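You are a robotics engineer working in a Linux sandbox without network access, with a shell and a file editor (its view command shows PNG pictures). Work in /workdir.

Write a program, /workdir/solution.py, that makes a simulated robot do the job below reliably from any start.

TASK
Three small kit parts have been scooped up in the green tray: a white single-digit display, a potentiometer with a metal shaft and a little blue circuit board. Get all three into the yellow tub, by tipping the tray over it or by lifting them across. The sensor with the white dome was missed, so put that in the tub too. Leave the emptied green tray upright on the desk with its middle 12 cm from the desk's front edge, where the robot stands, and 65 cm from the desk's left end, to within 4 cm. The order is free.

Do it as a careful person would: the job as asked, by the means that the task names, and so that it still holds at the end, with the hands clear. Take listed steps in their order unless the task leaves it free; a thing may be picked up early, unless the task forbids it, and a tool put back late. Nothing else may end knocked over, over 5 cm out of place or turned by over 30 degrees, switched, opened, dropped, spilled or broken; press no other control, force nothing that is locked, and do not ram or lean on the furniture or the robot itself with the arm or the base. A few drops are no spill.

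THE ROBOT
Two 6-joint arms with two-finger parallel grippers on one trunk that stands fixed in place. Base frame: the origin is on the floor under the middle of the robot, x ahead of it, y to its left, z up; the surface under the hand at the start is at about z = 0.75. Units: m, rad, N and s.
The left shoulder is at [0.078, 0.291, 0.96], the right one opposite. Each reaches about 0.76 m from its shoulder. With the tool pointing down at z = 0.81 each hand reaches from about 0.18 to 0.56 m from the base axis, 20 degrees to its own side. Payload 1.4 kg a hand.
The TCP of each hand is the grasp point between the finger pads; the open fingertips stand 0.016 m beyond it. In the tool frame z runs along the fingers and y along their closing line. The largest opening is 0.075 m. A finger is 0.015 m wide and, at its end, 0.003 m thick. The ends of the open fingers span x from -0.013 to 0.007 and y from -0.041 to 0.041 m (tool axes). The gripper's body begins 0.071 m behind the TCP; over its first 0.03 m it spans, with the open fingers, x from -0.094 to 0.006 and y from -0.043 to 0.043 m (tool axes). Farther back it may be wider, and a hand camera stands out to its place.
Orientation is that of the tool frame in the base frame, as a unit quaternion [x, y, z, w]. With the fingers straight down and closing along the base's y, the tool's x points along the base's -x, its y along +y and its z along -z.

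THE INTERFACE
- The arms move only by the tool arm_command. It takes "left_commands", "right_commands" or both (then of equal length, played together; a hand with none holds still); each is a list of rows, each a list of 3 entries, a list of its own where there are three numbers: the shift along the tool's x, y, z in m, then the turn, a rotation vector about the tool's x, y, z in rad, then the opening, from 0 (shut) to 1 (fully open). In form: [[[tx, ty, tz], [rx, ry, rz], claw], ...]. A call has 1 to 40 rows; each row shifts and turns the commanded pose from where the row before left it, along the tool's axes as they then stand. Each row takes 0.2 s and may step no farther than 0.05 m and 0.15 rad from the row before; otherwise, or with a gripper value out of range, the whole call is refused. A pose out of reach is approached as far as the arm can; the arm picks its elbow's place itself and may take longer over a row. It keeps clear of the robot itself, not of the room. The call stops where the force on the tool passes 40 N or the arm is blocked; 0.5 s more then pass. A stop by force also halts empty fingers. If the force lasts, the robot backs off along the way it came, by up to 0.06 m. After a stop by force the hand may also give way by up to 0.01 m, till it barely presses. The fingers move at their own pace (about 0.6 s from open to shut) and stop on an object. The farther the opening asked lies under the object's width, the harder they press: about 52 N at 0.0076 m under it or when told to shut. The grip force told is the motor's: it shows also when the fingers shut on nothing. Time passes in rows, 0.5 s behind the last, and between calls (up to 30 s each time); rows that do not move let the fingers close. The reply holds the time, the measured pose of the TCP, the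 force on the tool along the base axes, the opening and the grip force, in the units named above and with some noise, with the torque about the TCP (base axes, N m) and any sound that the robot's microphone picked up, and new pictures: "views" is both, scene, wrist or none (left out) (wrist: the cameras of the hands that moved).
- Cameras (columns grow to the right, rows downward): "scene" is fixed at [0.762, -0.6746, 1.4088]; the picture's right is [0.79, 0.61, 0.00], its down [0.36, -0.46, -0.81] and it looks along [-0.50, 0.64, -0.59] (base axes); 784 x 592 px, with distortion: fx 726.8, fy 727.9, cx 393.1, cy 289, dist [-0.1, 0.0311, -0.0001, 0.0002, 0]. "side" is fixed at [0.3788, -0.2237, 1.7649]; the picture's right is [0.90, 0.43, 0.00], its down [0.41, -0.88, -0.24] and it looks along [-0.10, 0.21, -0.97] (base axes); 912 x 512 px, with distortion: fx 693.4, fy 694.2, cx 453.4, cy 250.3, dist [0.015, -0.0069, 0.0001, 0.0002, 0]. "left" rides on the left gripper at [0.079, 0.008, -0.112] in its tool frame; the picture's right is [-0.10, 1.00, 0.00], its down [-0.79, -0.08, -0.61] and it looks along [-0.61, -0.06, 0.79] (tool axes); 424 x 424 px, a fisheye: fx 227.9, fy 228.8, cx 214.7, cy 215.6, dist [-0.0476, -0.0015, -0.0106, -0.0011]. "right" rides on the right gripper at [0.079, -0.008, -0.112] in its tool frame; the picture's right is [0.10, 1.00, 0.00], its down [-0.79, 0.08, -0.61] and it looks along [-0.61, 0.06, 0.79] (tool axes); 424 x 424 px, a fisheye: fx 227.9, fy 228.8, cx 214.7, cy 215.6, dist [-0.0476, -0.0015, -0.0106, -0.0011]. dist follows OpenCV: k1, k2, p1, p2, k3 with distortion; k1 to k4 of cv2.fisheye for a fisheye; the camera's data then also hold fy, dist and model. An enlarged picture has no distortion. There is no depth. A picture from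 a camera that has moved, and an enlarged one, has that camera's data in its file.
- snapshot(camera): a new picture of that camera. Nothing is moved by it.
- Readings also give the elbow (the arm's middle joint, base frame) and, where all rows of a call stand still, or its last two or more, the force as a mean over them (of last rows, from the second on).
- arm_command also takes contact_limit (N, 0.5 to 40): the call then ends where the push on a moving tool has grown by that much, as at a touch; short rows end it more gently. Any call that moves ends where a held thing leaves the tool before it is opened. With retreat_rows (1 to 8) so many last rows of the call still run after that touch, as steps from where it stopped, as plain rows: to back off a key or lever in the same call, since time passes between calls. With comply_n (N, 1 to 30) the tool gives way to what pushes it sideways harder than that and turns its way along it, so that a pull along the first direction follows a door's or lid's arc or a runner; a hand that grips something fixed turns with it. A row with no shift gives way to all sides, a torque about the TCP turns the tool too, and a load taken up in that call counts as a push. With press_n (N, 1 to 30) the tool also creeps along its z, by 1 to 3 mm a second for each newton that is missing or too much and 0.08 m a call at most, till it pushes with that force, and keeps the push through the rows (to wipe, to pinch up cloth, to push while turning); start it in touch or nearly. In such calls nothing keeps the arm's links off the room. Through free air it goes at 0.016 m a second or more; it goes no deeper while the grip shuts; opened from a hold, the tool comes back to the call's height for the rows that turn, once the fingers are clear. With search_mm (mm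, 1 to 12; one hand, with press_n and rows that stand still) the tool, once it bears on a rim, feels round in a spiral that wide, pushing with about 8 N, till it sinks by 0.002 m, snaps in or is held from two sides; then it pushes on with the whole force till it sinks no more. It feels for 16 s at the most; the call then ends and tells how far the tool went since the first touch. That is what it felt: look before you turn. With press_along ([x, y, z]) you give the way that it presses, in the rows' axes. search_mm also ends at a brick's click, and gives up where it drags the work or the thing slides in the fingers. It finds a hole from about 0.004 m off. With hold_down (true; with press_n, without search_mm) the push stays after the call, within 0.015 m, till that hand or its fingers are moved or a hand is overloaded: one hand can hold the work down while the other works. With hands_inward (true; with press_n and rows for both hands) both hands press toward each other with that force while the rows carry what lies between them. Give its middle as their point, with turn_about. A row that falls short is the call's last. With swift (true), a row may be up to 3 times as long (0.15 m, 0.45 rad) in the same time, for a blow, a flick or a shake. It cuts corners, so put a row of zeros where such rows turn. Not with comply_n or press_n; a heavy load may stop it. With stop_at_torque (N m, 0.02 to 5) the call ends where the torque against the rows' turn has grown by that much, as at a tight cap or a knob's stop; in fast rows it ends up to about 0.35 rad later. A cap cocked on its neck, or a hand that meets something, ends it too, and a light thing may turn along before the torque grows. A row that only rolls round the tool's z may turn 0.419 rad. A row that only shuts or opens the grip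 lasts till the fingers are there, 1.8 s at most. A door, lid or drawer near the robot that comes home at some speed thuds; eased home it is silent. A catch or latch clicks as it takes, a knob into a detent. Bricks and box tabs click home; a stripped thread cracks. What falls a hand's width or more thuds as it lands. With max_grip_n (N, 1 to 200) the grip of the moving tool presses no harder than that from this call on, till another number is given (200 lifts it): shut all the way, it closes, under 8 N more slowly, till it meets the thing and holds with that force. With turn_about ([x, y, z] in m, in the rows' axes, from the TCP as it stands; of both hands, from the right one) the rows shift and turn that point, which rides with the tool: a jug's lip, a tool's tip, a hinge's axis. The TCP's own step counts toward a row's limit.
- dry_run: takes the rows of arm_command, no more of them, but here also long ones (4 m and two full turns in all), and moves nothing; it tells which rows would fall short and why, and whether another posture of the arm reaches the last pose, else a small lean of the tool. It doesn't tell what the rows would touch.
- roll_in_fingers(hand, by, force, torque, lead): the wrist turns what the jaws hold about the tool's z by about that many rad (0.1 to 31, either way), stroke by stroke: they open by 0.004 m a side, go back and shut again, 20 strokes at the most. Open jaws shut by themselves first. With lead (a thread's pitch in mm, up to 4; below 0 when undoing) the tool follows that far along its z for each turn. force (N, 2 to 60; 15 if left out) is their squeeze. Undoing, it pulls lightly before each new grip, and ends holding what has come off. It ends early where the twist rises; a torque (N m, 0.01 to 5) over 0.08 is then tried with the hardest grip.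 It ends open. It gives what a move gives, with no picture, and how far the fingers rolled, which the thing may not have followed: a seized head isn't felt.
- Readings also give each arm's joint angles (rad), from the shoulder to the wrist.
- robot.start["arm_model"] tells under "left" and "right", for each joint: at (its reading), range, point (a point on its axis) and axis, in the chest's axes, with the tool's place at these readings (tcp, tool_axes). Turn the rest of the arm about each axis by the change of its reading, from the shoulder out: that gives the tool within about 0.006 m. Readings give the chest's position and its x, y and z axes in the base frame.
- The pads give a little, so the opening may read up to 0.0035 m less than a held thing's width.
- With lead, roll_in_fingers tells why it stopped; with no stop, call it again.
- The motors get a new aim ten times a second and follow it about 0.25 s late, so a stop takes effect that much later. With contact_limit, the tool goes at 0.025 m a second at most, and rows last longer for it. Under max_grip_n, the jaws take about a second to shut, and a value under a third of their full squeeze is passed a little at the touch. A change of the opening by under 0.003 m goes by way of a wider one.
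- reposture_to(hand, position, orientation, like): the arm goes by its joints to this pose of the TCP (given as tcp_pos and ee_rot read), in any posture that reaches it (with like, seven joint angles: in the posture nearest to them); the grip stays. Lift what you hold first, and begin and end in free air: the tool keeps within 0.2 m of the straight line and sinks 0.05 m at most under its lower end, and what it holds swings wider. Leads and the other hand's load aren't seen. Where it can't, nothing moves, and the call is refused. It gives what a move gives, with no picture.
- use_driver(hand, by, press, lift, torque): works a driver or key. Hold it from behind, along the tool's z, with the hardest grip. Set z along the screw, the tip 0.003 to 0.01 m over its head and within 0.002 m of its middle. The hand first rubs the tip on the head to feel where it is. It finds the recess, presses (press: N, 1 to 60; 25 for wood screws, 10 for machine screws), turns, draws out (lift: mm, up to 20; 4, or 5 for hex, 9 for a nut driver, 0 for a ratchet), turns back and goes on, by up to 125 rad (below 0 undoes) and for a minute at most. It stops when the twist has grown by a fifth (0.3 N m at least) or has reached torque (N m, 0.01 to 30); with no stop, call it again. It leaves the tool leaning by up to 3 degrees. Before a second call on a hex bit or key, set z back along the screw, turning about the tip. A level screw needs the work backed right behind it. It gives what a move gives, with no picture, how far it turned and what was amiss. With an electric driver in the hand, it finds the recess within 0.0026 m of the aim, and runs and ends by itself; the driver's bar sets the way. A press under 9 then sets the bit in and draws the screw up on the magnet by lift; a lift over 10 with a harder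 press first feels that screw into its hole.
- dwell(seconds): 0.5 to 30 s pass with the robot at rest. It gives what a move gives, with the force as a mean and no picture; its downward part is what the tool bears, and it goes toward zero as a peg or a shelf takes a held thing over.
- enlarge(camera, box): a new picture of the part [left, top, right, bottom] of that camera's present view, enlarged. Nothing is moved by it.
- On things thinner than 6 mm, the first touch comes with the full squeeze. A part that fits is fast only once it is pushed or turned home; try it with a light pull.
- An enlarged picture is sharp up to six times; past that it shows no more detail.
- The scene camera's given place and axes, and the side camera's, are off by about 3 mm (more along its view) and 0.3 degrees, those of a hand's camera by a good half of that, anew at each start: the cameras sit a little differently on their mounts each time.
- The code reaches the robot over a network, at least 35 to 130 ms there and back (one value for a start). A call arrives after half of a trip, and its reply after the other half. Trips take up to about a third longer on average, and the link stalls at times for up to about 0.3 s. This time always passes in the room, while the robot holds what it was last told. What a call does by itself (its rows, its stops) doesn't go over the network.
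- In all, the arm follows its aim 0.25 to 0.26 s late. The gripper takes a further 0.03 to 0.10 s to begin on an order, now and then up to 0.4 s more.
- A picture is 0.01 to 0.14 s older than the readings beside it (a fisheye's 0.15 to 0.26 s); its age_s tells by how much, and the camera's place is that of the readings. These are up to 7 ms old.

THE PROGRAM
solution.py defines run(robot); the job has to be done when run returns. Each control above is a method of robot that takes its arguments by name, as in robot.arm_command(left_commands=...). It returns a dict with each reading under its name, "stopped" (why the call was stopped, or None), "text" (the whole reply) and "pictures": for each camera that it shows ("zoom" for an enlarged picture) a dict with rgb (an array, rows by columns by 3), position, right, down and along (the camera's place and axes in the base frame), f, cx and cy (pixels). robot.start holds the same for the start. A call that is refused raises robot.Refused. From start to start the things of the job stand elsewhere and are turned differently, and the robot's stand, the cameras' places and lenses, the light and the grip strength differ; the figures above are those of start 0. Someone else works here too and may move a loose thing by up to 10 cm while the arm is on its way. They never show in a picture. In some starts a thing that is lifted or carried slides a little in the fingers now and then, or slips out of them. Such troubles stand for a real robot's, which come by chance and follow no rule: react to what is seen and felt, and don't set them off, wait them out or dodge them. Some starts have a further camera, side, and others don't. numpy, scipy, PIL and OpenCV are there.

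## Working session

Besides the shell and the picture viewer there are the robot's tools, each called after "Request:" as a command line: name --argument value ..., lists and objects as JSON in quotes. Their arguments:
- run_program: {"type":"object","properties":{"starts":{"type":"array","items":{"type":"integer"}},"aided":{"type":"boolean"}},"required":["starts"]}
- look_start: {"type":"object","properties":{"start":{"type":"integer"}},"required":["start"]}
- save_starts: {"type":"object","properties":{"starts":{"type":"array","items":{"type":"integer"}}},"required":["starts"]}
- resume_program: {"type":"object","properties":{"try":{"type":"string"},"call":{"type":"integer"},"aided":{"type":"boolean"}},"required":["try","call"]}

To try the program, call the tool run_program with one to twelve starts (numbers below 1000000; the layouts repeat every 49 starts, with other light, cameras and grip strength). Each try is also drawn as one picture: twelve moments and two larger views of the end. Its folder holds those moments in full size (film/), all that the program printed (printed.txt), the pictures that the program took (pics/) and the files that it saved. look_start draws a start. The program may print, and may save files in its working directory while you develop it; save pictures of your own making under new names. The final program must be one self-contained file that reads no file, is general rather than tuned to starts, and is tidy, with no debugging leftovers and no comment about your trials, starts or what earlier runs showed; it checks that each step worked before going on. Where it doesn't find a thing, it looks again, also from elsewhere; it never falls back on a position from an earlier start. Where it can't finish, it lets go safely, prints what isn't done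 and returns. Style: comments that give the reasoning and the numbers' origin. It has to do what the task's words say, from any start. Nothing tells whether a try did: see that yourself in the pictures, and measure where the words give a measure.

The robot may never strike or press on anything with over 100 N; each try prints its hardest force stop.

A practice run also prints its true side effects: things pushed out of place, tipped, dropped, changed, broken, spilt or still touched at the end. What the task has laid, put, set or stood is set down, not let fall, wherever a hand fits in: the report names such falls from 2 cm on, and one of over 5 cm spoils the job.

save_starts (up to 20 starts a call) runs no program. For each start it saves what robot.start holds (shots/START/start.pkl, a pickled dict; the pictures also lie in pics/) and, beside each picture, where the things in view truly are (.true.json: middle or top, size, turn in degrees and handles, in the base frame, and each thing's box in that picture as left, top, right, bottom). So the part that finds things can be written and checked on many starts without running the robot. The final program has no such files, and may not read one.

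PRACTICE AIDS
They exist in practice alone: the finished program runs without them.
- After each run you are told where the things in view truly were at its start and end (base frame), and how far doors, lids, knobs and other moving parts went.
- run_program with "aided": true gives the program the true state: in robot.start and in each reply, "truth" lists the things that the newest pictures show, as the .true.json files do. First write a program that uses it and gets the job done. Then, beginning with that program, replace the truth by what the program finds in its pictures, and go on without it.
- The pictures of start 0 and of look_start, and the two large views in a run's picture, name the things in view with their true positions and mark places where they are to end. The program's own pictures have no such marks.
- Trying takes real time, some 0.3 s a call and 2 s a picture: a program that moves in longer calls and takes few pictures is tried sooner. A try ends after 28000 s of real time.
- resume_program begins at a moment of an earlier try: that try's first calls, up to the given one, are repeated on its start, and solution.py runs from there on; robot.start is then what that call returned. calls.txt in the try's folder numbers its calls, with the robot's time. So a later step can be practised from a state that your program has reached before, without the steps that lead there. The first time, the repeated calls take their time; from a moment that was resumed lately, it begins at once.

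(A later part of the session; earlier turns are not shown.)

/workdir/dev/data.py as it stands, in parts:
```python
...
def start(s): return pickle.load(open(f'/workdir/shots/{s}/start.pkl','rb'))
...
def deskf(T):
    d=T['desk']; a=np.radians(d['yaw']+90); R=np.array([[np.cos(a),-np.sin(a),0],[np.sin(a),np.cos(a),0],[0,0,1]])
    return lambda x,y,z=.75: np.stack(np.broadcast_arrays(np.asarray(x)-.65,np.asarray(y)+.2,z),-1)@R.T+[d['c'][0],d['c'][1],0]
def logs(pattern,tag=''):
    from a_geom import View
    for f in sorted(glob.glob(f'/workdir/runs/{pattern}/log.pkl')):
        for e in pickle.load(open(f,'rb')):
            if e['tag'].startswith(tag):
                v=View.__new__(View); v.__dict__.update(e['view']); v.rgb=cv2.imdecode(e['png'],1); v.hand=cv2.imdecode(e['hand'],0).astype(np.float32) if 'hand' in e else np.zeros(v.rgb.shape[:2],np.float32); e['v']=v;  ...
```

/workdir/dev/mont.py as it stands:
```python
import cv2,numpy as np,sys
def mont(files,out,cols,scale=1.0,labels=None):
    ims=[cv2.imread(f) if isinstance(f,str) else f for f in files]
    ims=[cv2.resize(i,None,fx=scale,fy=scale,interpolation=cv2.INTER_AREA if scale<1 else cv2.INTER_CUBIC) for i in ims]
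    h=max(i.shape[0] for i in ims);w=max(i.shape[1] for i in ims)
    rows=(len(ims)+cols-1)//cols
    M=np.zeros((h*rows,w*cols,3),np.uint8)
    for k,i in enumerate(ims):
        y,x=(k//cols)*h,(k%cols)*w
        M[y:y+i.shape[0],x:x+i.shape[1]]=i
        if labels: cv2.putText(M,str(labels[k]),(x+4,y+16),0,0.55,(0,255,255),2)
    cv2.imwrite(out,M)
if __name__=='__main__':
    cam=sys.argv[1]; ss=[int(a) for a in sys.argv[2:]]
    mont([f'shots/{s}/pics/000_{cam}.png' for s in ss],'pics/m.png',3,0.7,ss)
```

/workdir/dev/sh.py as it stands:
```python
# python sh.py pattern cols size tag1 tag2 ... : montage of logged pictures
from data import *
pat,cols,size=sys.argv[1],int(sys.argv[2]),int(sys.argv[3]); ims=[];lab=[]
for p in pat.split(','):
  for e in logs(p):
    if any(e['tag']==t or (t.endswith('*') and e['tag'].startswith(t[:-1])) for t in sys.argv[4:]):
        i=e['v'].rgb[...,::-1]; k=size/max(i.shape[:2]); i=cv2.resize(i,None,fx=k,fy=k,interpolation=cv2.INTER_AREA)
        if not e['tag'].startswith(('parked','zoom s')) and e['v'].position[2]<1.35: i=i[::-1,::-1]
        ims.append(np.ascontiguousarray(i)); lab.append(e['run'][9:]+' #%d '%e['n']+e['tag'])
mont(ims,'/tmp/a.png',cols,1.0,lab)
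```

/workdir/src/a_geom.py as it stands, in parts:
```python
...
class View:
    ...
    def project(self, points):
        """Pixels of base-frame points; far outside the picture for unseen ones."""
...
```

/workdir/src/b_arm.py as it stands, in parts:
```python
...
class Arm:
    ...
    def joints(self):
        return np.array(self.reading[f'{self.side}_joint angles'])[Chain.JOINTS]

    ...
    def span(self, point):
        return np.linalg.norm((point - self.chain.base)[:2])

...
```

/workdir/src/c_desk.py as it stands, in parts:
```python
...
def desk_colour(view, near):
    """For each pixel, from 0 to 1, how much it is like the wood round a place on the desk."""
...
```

Request:
run_program --starts '[0,6,12,14,20,29,8,28]' --aided true

```text
start 0: the program ran to its end; ended at 37 s after 23 calls; force stops 0; side effects: none; picture: runs/020_start0/film.png
truly, at the start (base frame, m): motion sensor middle [0.619, -0.107, 0.764], turned -34.0 degrees; spent cell tub top [0.281, -0.13, 0.752], turned 21.0 degrees; motor driver board middle [0.437, 0.1, 0.76], turned -90.0 degrees; single-digit display middle [0.375, 0.097, 0.759], turned -90.0 degrees; potentiometer middle [0.406, 0.105, 0.762], turned -90.0 degrees; parts tray middle [0.392, 0.11, 0.763], turned 0.0 degrees; desk middle [0.65, -0.2, 0.375], turned -90.0 degrees; remote right key middle [0.515, -0.37, 0.759], slid to -0.0 (shut 0.0, open 0.0); remote three key middle [0.511, -0.352, 0.759], slid to -0.0 (shut 0.0, open 0.0); remote six key middle [0.509, -0.342, 0.759], slid to -0.0 (shut 0.0, open 0.0); remote nine key middle [0.506, -0.332, 0.759], slid to -0.0 (shut 0.0, open 0.0); remote hash key middle [0.504, -0.322, 0.759], slid to -0.0 (shut 0.0, open 0.0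); remote up key middle [0.529, -0.378, 0.759], slid to -0.0 (shut 0.0, open 0.0); remote ok key middle [0.526, -0.368, 0.759], slid to -0.0 (shut 0.0, open 0.0); remote down key middle [0.524, -0.359, 0.759], slid to -0.0 (shut 0.0, open 0.0); remote two key middle [0.521, -0.349, 0.759], slid to -0.0 (shut 0.0, open 0.0)
truly, at the end (base frame, m): motion sensor middle [0.619, -0.107, 0.764], turned -34.0 degrees; spent cell tub top [0.281, -0.13, 0.752], turned 21.0 degrees; motor driver board middle [0.437, 0.1, 0.76], turned -90.0 degrees; single-digit display middle [0.375, 0.097, 0.759], turned -90.0 degrees; potentiometer middle [0.406, 0.105, 0.762], turned -90.0 degrees; parts tray middle [0.392, 0.11, 0.763], turned 0.0 degrees; desk middle [0.65, -0.2, 0.375], turned -90.0 degrees; remote right key middle [0.515, -0.37, 0.759], slid to -0.0 (shut 0.0, open 0.0); remote three key middle [0.511, -0.352, 0.759], slid to -0.0 (shut 0.0, open 0.0); remote six key middle [0.509, -0.342, 0.759], slid to -0.0 (shut 0.0, open 0.0); remote nine key middle [0.506, -0.332, 0.759], slid to -0.0 (shut 0.0, open 0.0); remote up key middle [0.529, -0.378, 0.759], slid to -0.0 (shut 0.0, open 0.0); remote ok key middle [0.526, -0.368, 0.759], slid to -0.0 (shut 0.0, open 0.0); remote hash key middle [0.504, -0.322, 0.759], slid to -0.0 (shut 0.0, open 0.0); remote down key middle [0.524, -0.359, 0.759], slid to -0.0 (shut 0.0, open 0.0); remote two key middle [0.521, -0.349, 0.759], slid to -0.0 (shut 0.0, open 0.0)
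truly, parts that move: remote right key slides from 0 (shut) to 0 (open) mm: -0 at the start, -0 to -0 on the way, -0 at the end; remote three key slides from 0 (shut) to 0 (open) mm: -0 at the start, -0 to -0 on the way, -0 at the end; remote six key slides from 0 (shut) to 0 (open) mm: -0 at the start, -0 to -0 on the way, -0 at the end; remote nine key slides from 0 (shut) to 0 (open) mm: -0 at the start, -0 to -0 on the way, -0 at the end; remote hash key slides from 0 (shut) to 0 (open) mm: -0 at the start, -0 to -0 on the way, -0 at the end; remote up key slides from 0 (shut) to 0 (open) mm: -0 at the start, -0 to -0 on the way, -0 at the end; remote ok key slides from 0 (shut) to 0 (open) mm: -0 at the start, -0 to -0 on the way, -0 at the end; remote down key slides from 0 (shut) to 0 (open) mm: -0 at the start, -0 to -0 on the way, -0 at the end
goal err [  1. -10.] tray err [-4.  4.] turn [ 0.5 -0.3  0.6] fixed 1.01 1 near 0.15 74 -75.0 end 0.09 [0.25 0.46 1.05]

start 6: the program ran to its end; ended at 12 s after 15 calls; force stops 0; side effects: none; picture: runs/020_start6/film.png
truly, at the start (base frame, m): motion sensor middle [0.433, -0.514, 0.764], turned -79.0 degrees; spent cell tub top [0.207, -0.235, 0.752], turned -18.0 degrees; motor driver board middle [0.45, -0.238, 0.76], turned -135.0 degrees; single-digit display middle [0.404, -0.197, 0.759], turned -135.0 degrees; potentiometer middle [0.432, -0.213, 0.762], turned -135.0 degrees; parts tray middle [0.426, -0.2, 0.763], turned -45.0 degrees; desk middle [0.389, -0.601, 0.375], turned -135.0 degrees; spent cell tub middle [0.207, -0.235, 0.775], turned -18.0 degrees; sealed character display pack middle [0.258, -0.49, 0.761], turned -45.0 degrees; sealed controller board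 pack middle [0.372, -0.456, 0.76], turned -45.0 degrees; jumper wire middle [0.427, -0.398, 0.755], turned -45.0 degrees; jumper wire middle [0.433, -0.399, 0.755], turned -45.0 degrees; ultrasonic sensor middle [0.345, -0.498, 0.759], turned -150.0 degrees; sealed diode pack middle [0.321, -0.532, 0.758], turned -45.0 degrees; rainbow ribbon cable middle [0.459, -0.413, 0.766], turned -45.0 degrees; clear kit box middle [0.476, -0.404, 0.77], turned -52.0 degrees
truly, at the end (base frame, m): motion sensor middle [0.433, -0.514, 0.764], turned -79.0 degrees; spent cell tub top [0.207, -0.235, 0.752], turned -18.0 degrees; motor driver board middle [0.45, -0.238, 0.76], turned -135.0 degrees; single-digit display middle [0.404, -0.197, 0.759], turned -135.0 degrees; potentiometer middle [0.432, -0.213, 0.762], turned -135.0 degrees; parts tray middle [0.426, -0.2, 0.763], turned -45.0 degrees; desk middle [0.389, -0.601, 0.375], turned -135.0 degrees; spent cell tub middle [0.207, -0.235, 0.775], turned -18.0 degrees; sealed character display pack middle [0.258, -0.49, 0.761], turned -45.0 degrees; sealed controller board pack middle [0.372, -0.456, 0.76], turned -45.0 degrees; jumper wire middle [0.427, -0.398, 0.755], turned -45.0 degrees; jumper wire middle [0.433, -0.399, 0.755], turned -45.0 degrees; ultrasonic sensor middle [0.345, -0.498, 0.759], turned -150.0 degrees; sealed diode pack middle [0.321, -0.532, 0.758], turned -45.0 degrees; rainbow ribbon cable middle [0.459, -0.413, 0.766], turned -45.0 degrees; clear kit box middle [0.476, -0.404, 0.77], turned -52.0 degrees
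truly, parts that move: potentiometer shaft turns from 0 (shut) to 300 (open) degrees: 0 at the start, 0 to 0 on the way, 0 at the end
CRASH rc/f_job.py", line 98, in inspect
    self.search(arm, kind)
    ~~~~~~~~~~~^^^^^^^^^^^
  File "/workdir/dev/spy.py", line 37, in g
    r=f(*a,**k)
  File "/workdir/src/f_job.py", line 126, in search
    raise Trouble(f'the {kind.name} is out of sight')
b_arm.Trouble: the yellow tub is out of sight

start 12: the program ran to its end; ended at 46 s after 29 calls; force stops 0; side effects: none; picture: runs/020_start12/film.png
truly, at the start (base frame, m): motion sensor middle [0.645, -0.301, 0.764], turned -79.0 degrees; spent cell tub top [0.366, -0.014, 0.752], turned 170.0 degrees; motor driver board middle [0.662, -0.026, 0.76], turned -135.0 degrees; single-digit display middle [0.617, 0.016, 0.759], turned -135.0 degrees; potentiometer middle [0.644, -0.001, 0.762], turned -135.0 degrees; parts tray middle [0.638, 0.013, 0.763], turned -45.0 degrees; desk middle [0.601, -0.389, 0.375], turned -135.0 degrees; fresh alkaline cell middle [0.331, -0.528, 0.761], turned -135.0 degrees; fresh alkaline cell middle [0.343, -0.54, 0.761], turned -135.0 degrees; spent cell tub middle [0.366, -0.014, 0.775], turned 170.0 degrees; fresh alkaline cell middle [0.355, -0.552, 0.761], turned -135.0 degrees; remote up key middle [0.39, -0.429, 0.759], slid to -0.0 (shut 0.0, open 0.0); remote right key middle [0.386, -0.414, 0.759], slid to -0.0 (shut 0.0, open 0.0); tray of fresh cells middle [0.361, -0.559, 0.76], turned -135.0 degrees; fresh alkaline cell middle [0.367, -0.565, 0.761], turned -135.0 degrees; fan rig switch middle [0.162, -0.614, 0.779], slid to 0.0 (shut 0.0, open 0.008)
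truly, at the end (base frame, m): motion sensor middle [0.645, -0.301, 0.764], turned -79.0 degrees; spent cell tub top [0.366, -0.014, 0.752], turned 170.0 degrees; motor driver board middle [0.662, -0.026, 0.76], turned -135.0 degrees; single-digit display middle [0.617, 0.016, 0.759], turned -135.0 degrees; potentiometer middle [0.644, -0.001, 0.762], turned -135.0 degrees; parts tray middle [0.638, 0.013, 0.763], turned -45.0 degrees; desk middle [0.601, -0.389, 0.375], turned -135.0 degrees; fresh alkaline cell middle [0.331, -0.528, 0.761], turned -135.0 degrees; fan rig switch middle [0.162, -0.614, 0.779], slid to 0.0 (shut 0.0, open 0.008); fresh alkaline cell middle [0.343, -0.54, 0.761], turned -135.0 degrees; fresh alkaline cell middle [0.355, -0.552, 0.761], turned -135.0 degrees; fan rig shaft middle [0.151, -0.68, 0.821], turned to 0.0 degrees (shut 0.0, open 360.0); tray of fresh cells middle [0.361, -0.559, 0.76], turned -135.0 degrees; fresh alkaline cell middle [0.367, -0.565, 0.761], turned -135.0 degrees; remote up key middle [0.39, -0.429, 0.759], slid to -0.0 (shut 0.0, open 0.0); remote right key middle [0.386, -0.414, 0.759], slid to -0.0 (shut 0.0, open 0.0)
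truly, parts that move: remote up key slides from 0 (shut) to 0 (open) mm: -0 at the start, -0 to -0 on the way, -0 at the end; remote right key slides from 0 (shut) to 0 (open) mm: -0 at the start, -0 to -0 on the way, -0 at the end; fan rig switch slides from 0 (shut) to 8 (open) mm: 0 at the start, 0 to 0 on the way, 0 at the end; remote ok key slides from 0 (shut) to 0 (open) mm: -0 at the start, -0 to -0 on the way, -0 at the end; fan rig shaft turns from 0 (shut) to 360 (open) degrees: 0 at the start, 0 to 0 on the way, 0 at the end; potentiometer shaft turns from 0 (shut) to 300 (open) degrees: 0 at the start, 0 to 0 on the way, 0 at the end
CRASH r/dev/goal.py", line 5, in run
    J.step(); J.find_goal()
              ~~~~~~~~~~~^^
  File "/workdir/dev/spy.py", line 37, in g
    r=f(*a,**k)
  File "/workdir/src/f_job.py", line 178, in find_goal
    raise Trouble("the desk's edges were not seen")
b_arm.Trouble: the desk's edges were not seen

start 14: the program ran to its end; ended at 12 s after 15 calls; force stops 0; side effects: none; picture: runs/020_start14/film.png
truly, at the start (base frame, m): motion sensor middle [0.468, -0.478, 0.764], turned -79.0 degrees; spent cell tub top [0.202, -0.167, 0.752], turned 132.0 degrees; motor driver board middle [0.485, -0.203, 0.76], turned -135.0 degrees; single-digit display middle [0.44, -0.161, 0.759], turned -135.0 degrees; potentiometer middle [0.467, -0.178, 0.762], turned -135.0 degrees; parts tray middle [0.461, -0.164, 0.763], turned -45.0 degrees; desk middle [0.424, -0.566, 0.375], turned -135.0 degrees; spent cell tub middle [0.202, -0.167, 0.775], turned 132.0 degrees; sealed character display pack middle [0.293, -0.455, 0.761], turned -45.0 degrees; sealed controller board pack middle [0.407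, -0.421, 0.76], turned -45.0 degrees; sealed diode pack middle [0.356, -0.496, 0.758], turned -45.0 degrees; ultrasonic sensor middle [0.38, -0.463, 0.759], turned -150.0 degrees; jumper wire middle [0.442, -0.363, 0.755], turned -45.0 degrees; jumper wire middle [0.463, -0.363, 0.755], turned -45.0 degrees; jumper wire middle [0.468, -0.364, 0.755], turned -45.0 degrees; rainbow ribbon cable middle [0.495, -0.378, 0.766], turned -45.0 degrees
truly, at the end (base frame, m): motion sensor middle [0.468, -0.478, 0.764], turned -79.0 degrees; spent cell tub top [0.202, -0.167, 0.752], turned 132.0 degrees; motor driver board middle [0.485, -0.203, 0.76], turned -135.0 degrees; single-digit display middle [0.44, -0.161, 0.759], turned -135.0 degrees; potentiometer middle [0.467, -0.178, 0.762], turned -135.0 degrees; parts tray middle [0.461, -0.164, 0.763], turned -45.0 degrees; desk middle [0.424, -0.566, 0.375], turned -135.0 degrees; spent cell tub middle [0.202, -0.167, 0.775], turned 132.0 degrees; sealed character display pack middle [0.293, -0.455, 0.761], turned -45.0 degrees; sealed controller board pack middle [0.407, -0.421, 0.76], turned -45.0 degrees; sealed diode pack middle [0.356, -0.496, 0.758], turned -45.0 degrees; ultrasonic sensor middle [0.38, -0.463, 0.759], turned -150.0 degrees; jumper wire middle [0.442, -0.363, 0.755], turned -45.0 degrees; jumper wire middle [0.463, -0.363, 0.755], turned -45.0 degrees; jumper wire middle [0.468, -0.364, 0.755], turned -45.0 degrees; rainbow ribbon cable middle [0.495, -0.378, 0.766], turned -45.0 degrees
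CRASH rc/f_job.py", line 98, in inspect
    self.search(arm, kind)
    ~~~~~~~~~~~^^^^^^^^^^^
  File "/workdir/dev/spy.py", line 37, in g
    r=f(*a,**k)
  File "/workdir/src/f_job.py", line 126, in search
    raise Trouble(f'the {kind.name} is out of sight')
b_arm.Trouble: the yellow tub is out of sight

start 20: the program ran to its end; ended at 44 s after 29 calls; force stops 0; side effects: none; picture: runs/020_start20/film.png
truly, at the start (base frame, m): motion sensor middle [0.645, -0.301, 0.764], turned -79.0 degrees; spent cell tub top [0.381, 0.019, 0.752], turned 53.0 degrees; motor driver board middle [0.662, -0.026, 0.76], turned -135.0 degrees; single-digit display middle [0.617, 0.016, 0.759], turned -135.0 degrees; potentiometer middle [0.644, -0.001, 0.762], turned -135.0 degrees; parts tray middle [0.638, 0.013, 0.763], turned -45.0 degrees; desk middle [0.601, -0.389, 0.375], turned -135.0 degrees; spent cell tub middle [0.381, 0.019, 0.775], turned 53.0 degrees; fresh alkaline cell middle [0.331, -0.528, 0.761], turned -135.0 degrees; fresh alkaline cell middle [0.343, -0.54, 0.761], turned -135.0 degrees; fresh alkaline cell middle [0.355, -0.552, 0.761], turned -135.0 degrees; fan rig switch middle [0.162, -0.614, 0.779], slid to 0.0 (shut 0.0, open 0.008); tray of fresh cells middle [0.361, -0.559, 0.76], turned -135.0 degrees; fresh alkaline cell middle [0.367, -0.565, 0.761], turned -135.0 degrees; fresh alkaline cell middle [0.379, -0.577, 0.761], turned -135.0 degrees; fan rig shaft middle [0.151, -0.68, 0.821], turned to 0.0 degrees (shut 0.0, open 360.0)
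truly, at the end (base frame, m): motion sensor middle [0.645, -0.301, 0.764], turned -79.0 degrees; spent cell tub top [0.381, 0.019, 0.752], turned 53.0 degrees; motor driver board middle [0.662, -0.026, 0.76], turned -135.0 degrees; single-digit display middle [0.617, 0.016, 0.759], turned -135.0 degrees; potentiometer middle [0.644, -0.001, 0.762], turned -135.0 degrees; parts tray middle [0.638, 0.013, 0.763], turned -45.0 degrees; desk middle [0.601, -0.389, 0.375], turned -135.0 degrees; fan rig switch middle [0.162, -0.614, 0.779], slid to 0.0 (shut 0.0, open 0.008); fresh alkaline cell middle [0.331, -0.528, 0.761], turned -135.0 degrees; fresh alkaline cell middle [0.343, -0.54, 0.761], turned -135.0 degrees; fan rig shaft middle [0.151, -0.68, 0.821], turned to 0.0 degrees (shut 0.0, open 360.0); fresh alkaline cell middle [0.355, -0.552, 0.761], turned -135.0 degrees; tray of fresh cells middle [0.361, -0.559, 0.76], turned -135.0 degrees; fresh alkaline cell middle [0.367, -0.565, 0.761], turned -135.0 degrees; fan rig middle [0.149, -0.658, 0.783], turned -135.0 degrees; fresh alkaline cell middle [0.379, -0.577, 0.761], turned -135.0 degrees
truly, parts that move: fan rig switch slides from 0 (shut) to 8 (open) mm: 0 at the start, 0 to 0 on the way, 0 at the end; fan rig shaft turns from 0 (shut) to 360 (open) degrees: 0 at the start, 0 to 0 on the way, 0 at the end; potentiometer shaft turns from 0 (shut) to 300 (open) degrees: 0 at the start, 0 to 0 on the way, 0 at the end
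CRASH r/dev/goal.py", line 5, in run
    J.step(); J.find_goal()
              ~~~~~~~~~~~^^
  File "/workdir/dev/spy.py", line 37, in g
    r=f(*a,**k)
  File "/workdir/src/f_job.py", line 178, in find_goal
    raise Trouble("the desk's edges were not seen")
b_arm.Trouble: the desk's edges were not seen

start 29: the program ran to its end; ended at 66 s after 35 calls; force stops 0; side effects: none; picture: runs/020_start29/film.png
truly, at the start (base frame, m): motion sensor middle [0.645, -0.231, 0.764], turned -79.0 degrees; spent cell tub top [0.387, 0.004, 0.752], turned 53.0 degrees; motor driver board middle [0.662, 0.045, 0.76], turned -135.0 degrees; single-digit display middle [0.617, 0.086, 0.759], turned -135.0 degrees; potentiometer middle [0.644, 0.07, 0.762], turned -135.0 degrees; parts tray middle [0.638, 0.083, 0.763], turned -45.0 degrees; desk middle [0.601, -0.318, 0.375], turned -135.0 degrees; fresh alkaline cell middle [0.331, -0.458, 0.761], turned -135.0 degrees; fresh alkaline cell middle [0.343, -0.47, 0.761], turned -135.0 degrees; fresh alkaline cell middle [0.355, -0.482, 0.761], turned -135.0 degrees; fresh alkaline cell middle [0.367, -0.494, 0.761], turned -135.0 degrees; tray of fresh cells middle [0.361, -0.488, 0.76], turned -135.0 degrees; fan rig switch middle [0.162, -0.544, 0.779], slid to 0.0 (shut 0.0, open 0.008); fresh alkaline cell middle [0.379, -0.506, 0.761], turned -135.0 degrees; fan rig shaft middle [0.151, -0.61, 0.821], turned to 0.0 degrees (shut 0.0, open 360.0); fresh alkaline cell middle [0.391, -0.518, 0.761], turned -135.0 degrees
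truly, at the end (base frame, m): motion sensor middle [0.645, -0.231, 0.764], turned -79.0 degrees; spent cell tub top [0.387, 0.004, 0.752], turned 53.0 degrees; motor driver board middle [0.662, 0.045, 0.76], turned -135.0 degrees; single-digit display middle [0.617, 0.086, 0.759], turned -135.0 degrees; potentiometer middle [0.644, 0.07, 0.762], turned -135.0 degrees; parts tray middle [0.638, 0.083, 0.763], turned -45.0 degrees; desk middle [0.601, -0.318, 0.375], turned -135.0 degrees; potentiometer shaft middle [0.649, 0.058, 0.762], turned to 0.0 degrees (shut 0.0, open 300.0); fan rig switch middle [0.162, -0.544, 0.779], slid to 0.0 (shut 0.0, open 0.008); fan rig shaft middle [0.151, -0.61, 0.821], turned to 0.0 degrees (shut 0.0, open 360.0); fresh alkaline cell middle [0.331, -0.458, 0.761], turned -135.0 degrees; fresh alkaline cell middle [0.343, -0.47, 0.761], turned -135.0 degrees; fresh alkaline cell middle [0.355, -0.482, 0.761], turned -135.0 degrees; fan rig middle [0.148, -0.587, 0.783], turned -135.0 degrees; fresh alkaline cell middle [0.367, -0.494, 0.761], turned -135.0 degrees; tray of fresh cells middle [0.361, -0.488, 0.76], turned -135.0 degrees
truly, parts that move: fan rig switch slides from 0 (shut) to 8 (open) mm: 0 at the start, 0 to 0 on the way, 0 at the end; fan rig shaft turns from 0 (shut) to 360 (open) degrees: 0 at the start, 0 to 0 on the way, 0 at the end; potentiometer shaft turns from 0 (shut) to 300 (open) degrees: 0 at the start, 0 to 0 on the way, 0 at the end
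CRASH r/dev/goal.py", line 5, in run
    J.step(); J.find_goal()
              ~~~~~~~~~~~^^
  File "/workdir/dev/spy.py", line 37, in g
    r=f(*a,**k)
  File "/workdir/src/f_job.py", line 178, in find_goal
    raise Trouble("the desk's edges were not seen")
b_arm.Trouble: the desk's edges were not seen

start 8: the program ran to its end; ended at 36 s after 23 calls; force stops 0; side effects: none; picture: runs/020_start8/film.png
truly, at the start (base frame, m): motion sensor middle [0.719, -0.007, 0.764], turned -34.0 degrees; spent cell tub top [0.374, 0.068, 0.752], turned 136.0 degrees; motor driver board middle [0.537, 0.2, 0.76], turned -90.0 degrees; single-digit display middle [0.475, 0.197, 0.759], turned -90.0 degrees; potentiometer middle [0.506, 0.205, 0.762], turned -90.0 degrees; parts tray middle [0.493, 0.21, 0.763], turned 0.0 degrees; desk middle [0.75, -0.1, 0.375], turned -90.0 degrees; spent cell tub middle [0.374, 0.068, 0.775], turned 136.0 degrees; potentiometer shaft middle [0.518, 0.2, 0.762], turned to 0.0 degrees (shut 0.0, open 300.0); fan rig switch middle [0.599, -0.57, 0.779], slid to 0.0 (shut 0.0, open 0.008); fresh alkaline cell middle [0.657, -0.39, 0.761], turned -90.0 degrees; sleeved remote control middle [0.62, -0.244, 0.756], turned -168.0 degrees; jumper wire middle [0.634, 0.071, 0.755], turned 0.0 degrees; jumper wire middle [0.638, 0.074, 0.755], turned 0.0 degrees; fresh alkaline cell middle [0.674, -0.39, 0.761], turned -90.0 degrees; fan rig shaft middle [0.638, -0.624, 0.821], turned to 0.0 degrees (shut 0.0, open 360.0)
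truly, at the end (base frame, m): motion sensor middle [0.719, -0.007, 0.764], turned -34.0 degrees; spent cell tub top [0.374, 0.068, 0.752], turned 136.0 degrees; motor driver board middle [0.537, 0.2, 0.76], turned -90.0 degrees; single-digit display middle [0.475, 0.197, 0.759], turned -90.0 degrees; potentiometer middle [0.506, 0.205, 0.762], turned -90.0 degrees; parts tray middle [0.493, 0.21, 0.763], turned 0.0 degrees; desk middle [0.75, -0.1, 0.375], turned -90.0 degrees; fan rig switch middle [0.599, -0.57, 0.779], slid to 0.0 (shut 0.0, open 0.008); speed knob middle [0.595, -0.656, 0.782], turned to 0.0 degrees (shut 0.0, open 270.0)
truly, parts that move: potentiometer shaft turns from 0 (shut) to 300 (open) degrees: 0 at the start, 0 to 0 on the way, 0 at the end; fan rig switch slides from 0 (shut) to 8 (open) mm: 0 at the start, 0 to 0 on the way, 0 at the end; fan rig shaft turns from 0 (shut) to 360 (open) degrees: 0 at the start, 0 to 0 on the way, 0 at the end; speed knob turns from 0 (shut) to 270 (open) degrees: 0 at the start, 0 to 0 on the way, 0 at the end; kit box lid turns from 0 (shut) to 186 (open) degrees: 186 at the start, 186 to 186 on the way, 186 at the end; left kit box clip turns from 0 (shut) to 80 (open) degrees: 80 at the start, 80 to 80 on the way, 80 at the end
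goal err [ -2. -11.] tray err [-5.  0.] turn [-0.3 -0.4  0.1] fixed 0.80 -2 near 0.28 -11 -0.5 end 0.12 [0.33 0.52 1.05]

start 28: the program ran to its end; ended at 15 s after 13 calls; force stops 0; side effects: none; picture: runs/020_start28/film.png
truly, at the start (base frame, m): motion sensor middle [0.433, -0.514, 0.764], turned -79.0 degrees; spent cell tub top [0.229, -0.219, 0.752], turned -128.0 degrees; motor driver board middle [0.45, -0.238, 0.76], turned -135.0 degrees; single-digit display middle [0.404, -0.196, 0.759], turned -135.0 degrees; potentiometer middle [0.432, -0.213, 0.762], turned -135.0 degrees; parts tray middle [0.426, -0.2, 0.763], turned -45.0 degrees; desk middle [0.389, -0.601, 0.375], turned -135.0 degrees; sealed character display pack middle [0.258, -0.49, 0.761], turned -45.0 degrees; ultrasonic sensor middle [0.345, -0.498, 0.759], turned -150.0 degrees; sealed controller board pack middle [0.372, -0.456, 0.76], turned -45.0 degrees; sealed diode pack middle [0.321, -0.532, 0.758], turned -45.0 degrees; propeller middle [0.34, -0.563, 0.757], turned -45.0 degrees; zip bag with a servo middle [0.286, -0.595, 0.76], turned -45.0 degrees; rainbow ribbon cable middle [0.46, -0.413, 0.766], turned -45.0 degrees; jumper wire middle [0.427, -0.398, 0.755], turned -45.0 degrees; jumper wire middle [0.433, -0.399, 0.755], turned -45.0 degrees
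truly, at the end (base frame, m): motion sensor middle [0.433, -0.514, 0.764], turned -79.0 degrees; spent cell tub top [0.229, -0.219, 0.752], turned -128.0 degrees; motor driver board middle [0.45, -0.238, 0.76], turned -135.0 degrees; single-digit display middle [0.404, -0.196, 0.759], turned -135.0 degrees; potentiometer middle [0.432, -0.213, 0.762], turned -135.0 degrees; parts tray middle [0.426, -0.2, 0.763], turned -45.0 degrees; desk middle [0.389, -0.601, 0.375], turned -135.0 degrees; sealed character display pack middle [0.258, -0.49, 0.761], turned -45.0 degrees; sealed diode pack middle [0.321, -0.532, 0.758], turned -45.0 degrees; zip bag with a servo middle [0.286, -0.595, 0.76], turned -45.0 degrees; ultrasonic sensor middle [0.345, -0.498, 0.759], turned -150.0 degrees; sleeved remote control middle [0.195, -0.61, 0.756], turned 147.0 degrees; propeller middle [0.34, -0.563, 0.757], turned -45.0 degrees; sealed controller board pack middle [0.372, -0.456, 0.76], turned -45.0 degrees; zip bag with a motor middle [0.246, -0.651, 0.76], turned -45.0 degrees; black battery lead middle [0.394, -0.578, 0.755]
truly, parts that move: remote two key slides from 0 (shut) to 0 (open) mm: -0 at the start, -0 to -0 on the way, -0 at the end
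CRASH rc/f_job.py", line 98, in inspect
    self.search(arm, kind)
    ~~~~~~~~~~~^^^^^^^^^^^
  File "/workdir/dev/spy.py", line 37, in g
    r=f(*a,**k)
  File "/workdir/src/f_job.py", line 126, in search
    raise Trouble(f'the {kind.name} is out of sight')
b_arm.Trouble: the yellow tub is out of sight
```

```bash
cd /workdir/dev; python sh.py 020_start6,020_start14,020_start28 6 260 'zoom*' 'wide*' 'parked scene'; cp /tmp/a.png /tmp/b.png; head -5 ../runs/020_start{6,14,28}/notes.txt; cat > t45.py <<'E'
from data import *
from c_desk import *
ims=[];lab=[]
for e in logs(sys.argv[1],'wide left'):
    v=e['v']
    if v.position[2]<1.1: continue
    D=deskf(e['T']); im=v.rgb[...,::-1].copy(); d=cv2.cvtColor(np.uint8(255*desk_colour(v,e['T']['parts tray']['c'])),8)
    for P in (D(.16,np.linspace(-1,.75,30)),D(np.linspace(.16,1.1,12),.75)):
        for p in v.project(P): cv2.circle(d,tuple(np.int32(p)),1,(0,0,255),-1)
    if e['run'] in lab: continue
    ims+= [np.uint8(np.clip(im[::-1,::-1]*1.4,0,255)),d[::-1,::-1].copy()]; lab+=[e['run']]*2
mont(ims,'/tmp/a.png',4,.9,lab)
E
python t45.py '020*'
```

```text
==> ../runs/020_start6/notes.txt <==
  1.2 #1    TEXT None ["left hand out of reach, approached as far as the arm can: row 3 (row 3: the arm would meet the robot's body; short by 0.004 m and 0.017 rad)"]
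  2.5 #2    TEXT None ["right hand out of reach, approached as far as the arm can: row 3 (row 3: the arm would meet the robot's body; short by 0.004 m and 0.035 rad)"]
  2.5 #6 survey [-3.6 -1.9] -0.1 [-1.9 -2.3] -0.5
  2.5 #6 == find_goal
  5.7 #7    TEXT None ["right hand out of reach, approached as far as the arm can: row 2 (row 2: the arm would meet the robot's body; short by 0.003 m and 0.017 rad)"]

==> ../runs/020_start14/notes.txt <==
  1.2 #1    TEXT None ["left hand out of reach, approached as far as the arm can: row 3 (row 3: the arm would meet the robot's body; short by 0.004 m and 0.035 rad)"]
  2.2 #2    TEXT None ["right hand out of reach, approached as far as the arm can: row 2 (row 2: the arm would meet the robot's body; short by 0.005 m and 0.0 rad)"]
  2.2 #6 survey [ 4.3 -2.2] 0.2 [ 2.8 -2. ] 0.2
  2.2 #6 == find_goal
  5.7 #7    TEXT None ["right hand out of reach, approached as far as the arm can: row 3 (row 3: the arm would meet the robot's body; short by 0.005 m and 0.035 rad)"]

==> ../runs/020_start28/notes.txt <==
  6.5 #6 survey [ 1.9 -0.1] 0.4 [ 2.5 -0.9] 0.6
  6.5 #6 == find_goal
  9.9 #8   eye left True [-1.3 -1.2  3.9]
 12.7 #9    TEXT None ["left hand out of reach, approached as far as the arm can: row 9 (row 9: the arm would meet the robot's body; short by 0.029 m and 0.087 rad)"]
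 13.8 #11 SEARCH yellow tub
```

View /tmp/b.png

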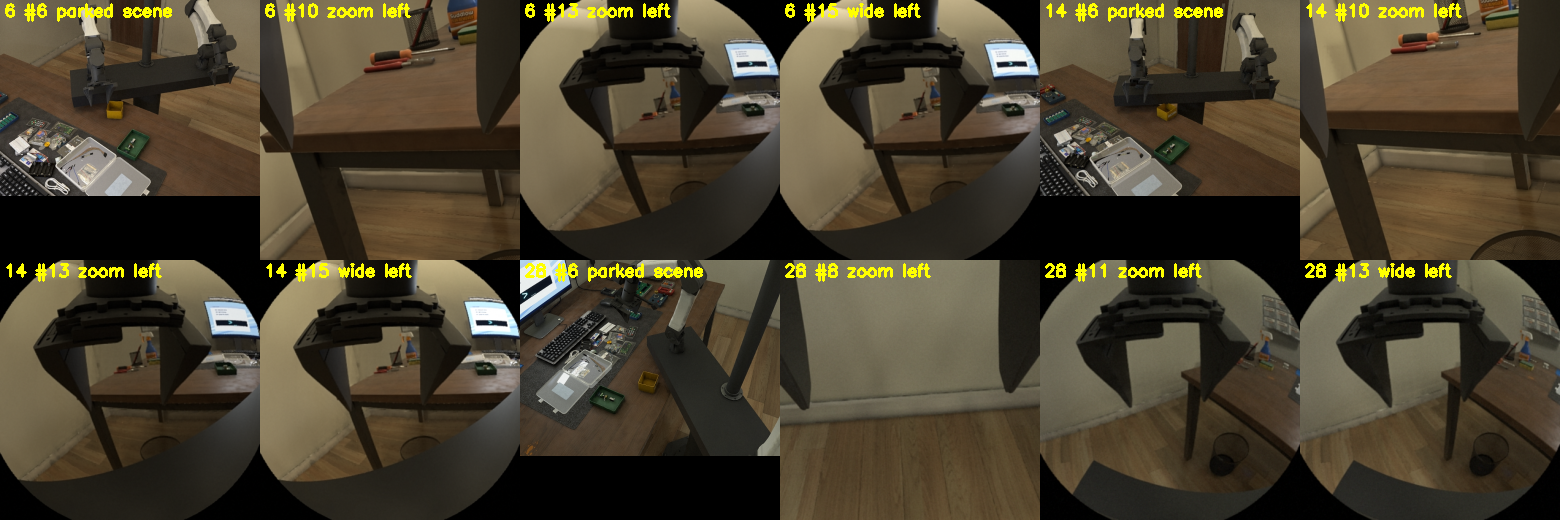

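View /tmp/a.png

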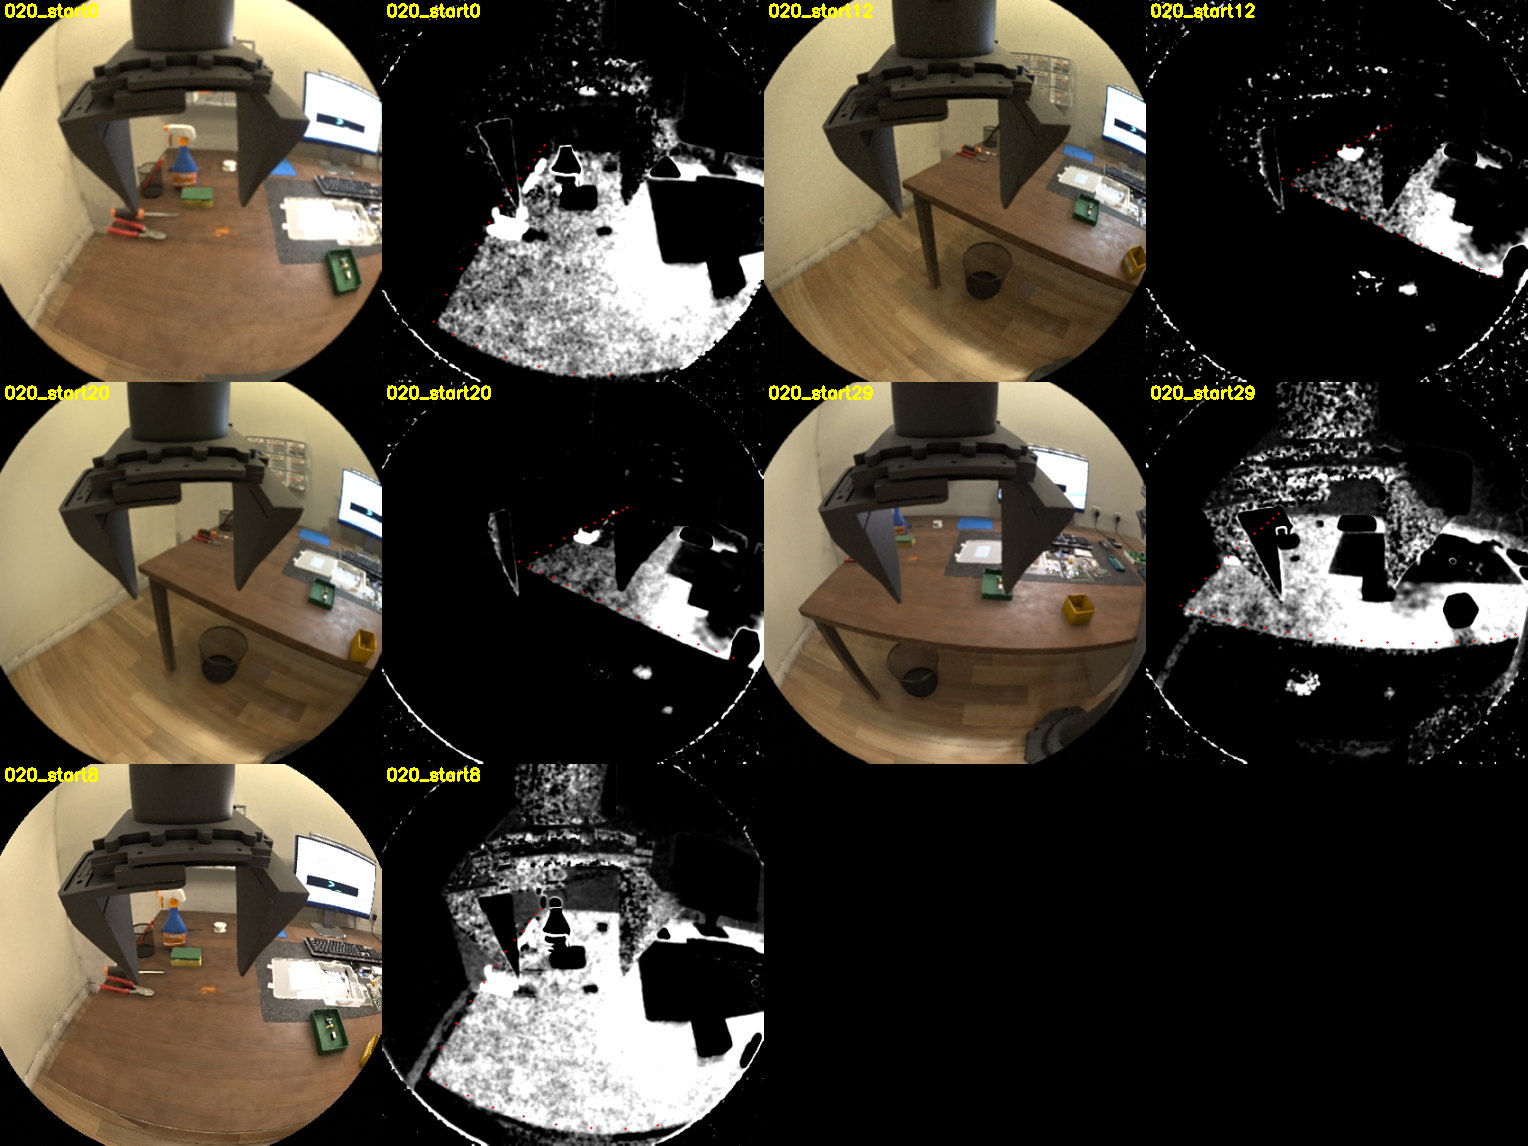

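```bash
cd /workdir/dev; grep -h "TEXT" ../runs/01*_start{6,14}/notes.txt ../runs/008_start14/*.txt 2>/dev/null | cut -c1-220 | head; cat ../runs/020_start6/notes.txt | cut -c1-200 | head -14;  python - <<'E'
from data import *
from f_job import *
class R: pass
for s in range(49):
    r=R(); r.start=start(s); out=[]
    for side in('left','right'):
        a=Arm(r,side); p,ax=a.pose; out+=[p.round(2),round(a.span(p),2),a.joints.round(2)]
    if s in (0,6,14,39,41) or min(out[1],out[4])<.22: print(s,*out)
print(a.chain.low,a.chain.high)
E
sed -n 1,12p ../runs/020_start6/calls.txt | cut -c1-260
```

```text
  1.3 #1    TEXT None ["left hand out of reach, approached as far as the arm can: row 3 (row 3: the arm would meet the robot's body; short by 0.004 m and 0.017 rad)"]
  2.5 #2    TEXT None ["right hand out of reach, approached as far as the arm can: row 3 (row 3: the arm would meet the robot's body; short by 0.004 m and 0.035 rad)"]
  4.6 #5    TEXT None ["left hand out of reach, approached as far as the arm can: row 3 (row 3: the arm would meet the robot's body; short by 0.005 m and 0.017 rad)"]
  5.5 #6    TEXT None ["right hand out of reach, approached as far as the arm can: row 1 (row 1: the arm would meet the robot's body; short by 0.006 m and 0.017 rad)"]
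 10.1 #11    TEXT None ["right hand out of reach, approached as far as the arm can: row 2 (row 2: the arm would meet the robot's body; short by 0.003 m and 0.017 rad)"]
 11.2 #14    TEXT None ["right hand out of reach, approached as far as the arm can: row 1 (row 1: the arm would meet the robot's body; short by 0.006 m and 0.017 rad)"]
 16.1 #19    TEXT None ["right hand out of reach, approached as far as the arm can: row 3 (row 3: the arm would meet the robot's body; short by 0.004 m and 0.035 rad)"]
 17.2 #22    TEXT None ["right hand out of reach, approached as far as the arm can: row 1 (row 1: the arm would meet the robot's body; short by 0.006 m and 0.017 rad)"]
 22.2 #27    TEXT None ["right hand out of reach, approached as far as the arm can: row 3 (row 3: the arm would meet the robot's body; short by 0.005 m and 0.035 rad)"]
 23.8 #30    TEXT None ["left hand out of reach, approached as far as the arm can: row 3 (row 3: the arm would meet the robot's body; short by 0.003 m and 0.017 rad)"]
  1.2 #1    TEXT None ["left hand out of reach, approached as far as the arm can: row 3 (row 3: the arm would meet the robot's body; short by 0.004 m and 0.017 rad)"]
  2.5 #2    TEXT None ["right hand out of reach, approached as far as the arm can: row 3 (row 3: the arm would meet the robot's body; short by 0.004 m and 0.035 rad)"]
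  2.5 #6 survey [-3.6 -1.9] -0.1 [-1.9 -2.3] -0.5
  2.5 #6 == find_goal
  5.7 #7    TEXT None ["right hand out of reach, approached as far as the arm can: row 2 (row 2: the arm would meet the robot's body; short by 0.003 m and 0.017 rad)"]
  6.8 #8    TEXT None ["left hand out of reach, approached as far as the arm can: row 2 (row 2: the arm would meet the robot's body; short by 0.003 m and 0.017 rad)"]
  7.9 #10   eye left True [ 1.2 -0.3 -0.7]
  9.1 #11    TEXT None ["left hand out of reach, approached as far as the arm can: row 1 (row 1: the arm would meet the robot's body; short by 0.006 m and 0.017 rad)"]
 10.2 #13 SEARCH yellow tub
 11.9 #15 Traceback (most recent call last):
  File "/workdir/dev/goal.py", line 5, in run
    J.step(); J.find_goal()
              ~~~~~~~~~~~^^
  File "/workdir/dev/spy.py", line 37, in g
0 [0.29 0.16 0.99] 0.27 [0.46 0.13 1.64 1.37 1.58 0.46] [ 0.28 -0.44  0.99] 0.26 [-0.49  0.09  1.7   1.35  1.58 -0.49]
6 [0.24 0.31 0.88] 0.18 [ 0.   -0.9   2.86  0.5   1.59 -0.26] [ 0.24 -0.31  0.88] 0.18 [ 0.   -0.89  2.85  0.49  1.57 -0.29]
14 [0.24 0.31 0.87] 0.18 [ 0.01 -0.9   2.86  0.5   1.59 -0.28] [ 0.25 -0.31  0.88] 0.19 [-0.   -0.89  2.85  0.48  1.57 -0.28]
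39 [0.24 0.31 0.88] 0.18 [-0.   -0.9   2.86  0.5   1.57 -0.27] [ 0.24 -0.31  0.88] 0.18 [ 0.01 -0.89  2.85  0.49  1.59 -0.27]
41 [0.24 0.31 0.87] 0.18 [-0.01 -0.9   2.86  0.5   1.57 -0.27] [ 0.24 -0.31  0.87] 0.18 [ 0.01 -0.9   2.86  0.49  1.59 -0.26]
[-2.5831 -1.5359  0.4502 -1.5359  0.0349 -2.0595] [3.0194 2.0595 3.0543 1.5359 3.1067 2.0595]
1 1.2 s arm_command
2 2.5 s arm_command
3 2.6 s snapshot
4 2.8 s snapshot
5 3.7 s enlarge
6 4.2 s enlarge
7 5.7 s arm_command
8 6.8 s arm_command
9 7.9 s dwell
10 8.0 s enlarge
11 9.1 s arm_command
12 10.2 s dwell
```

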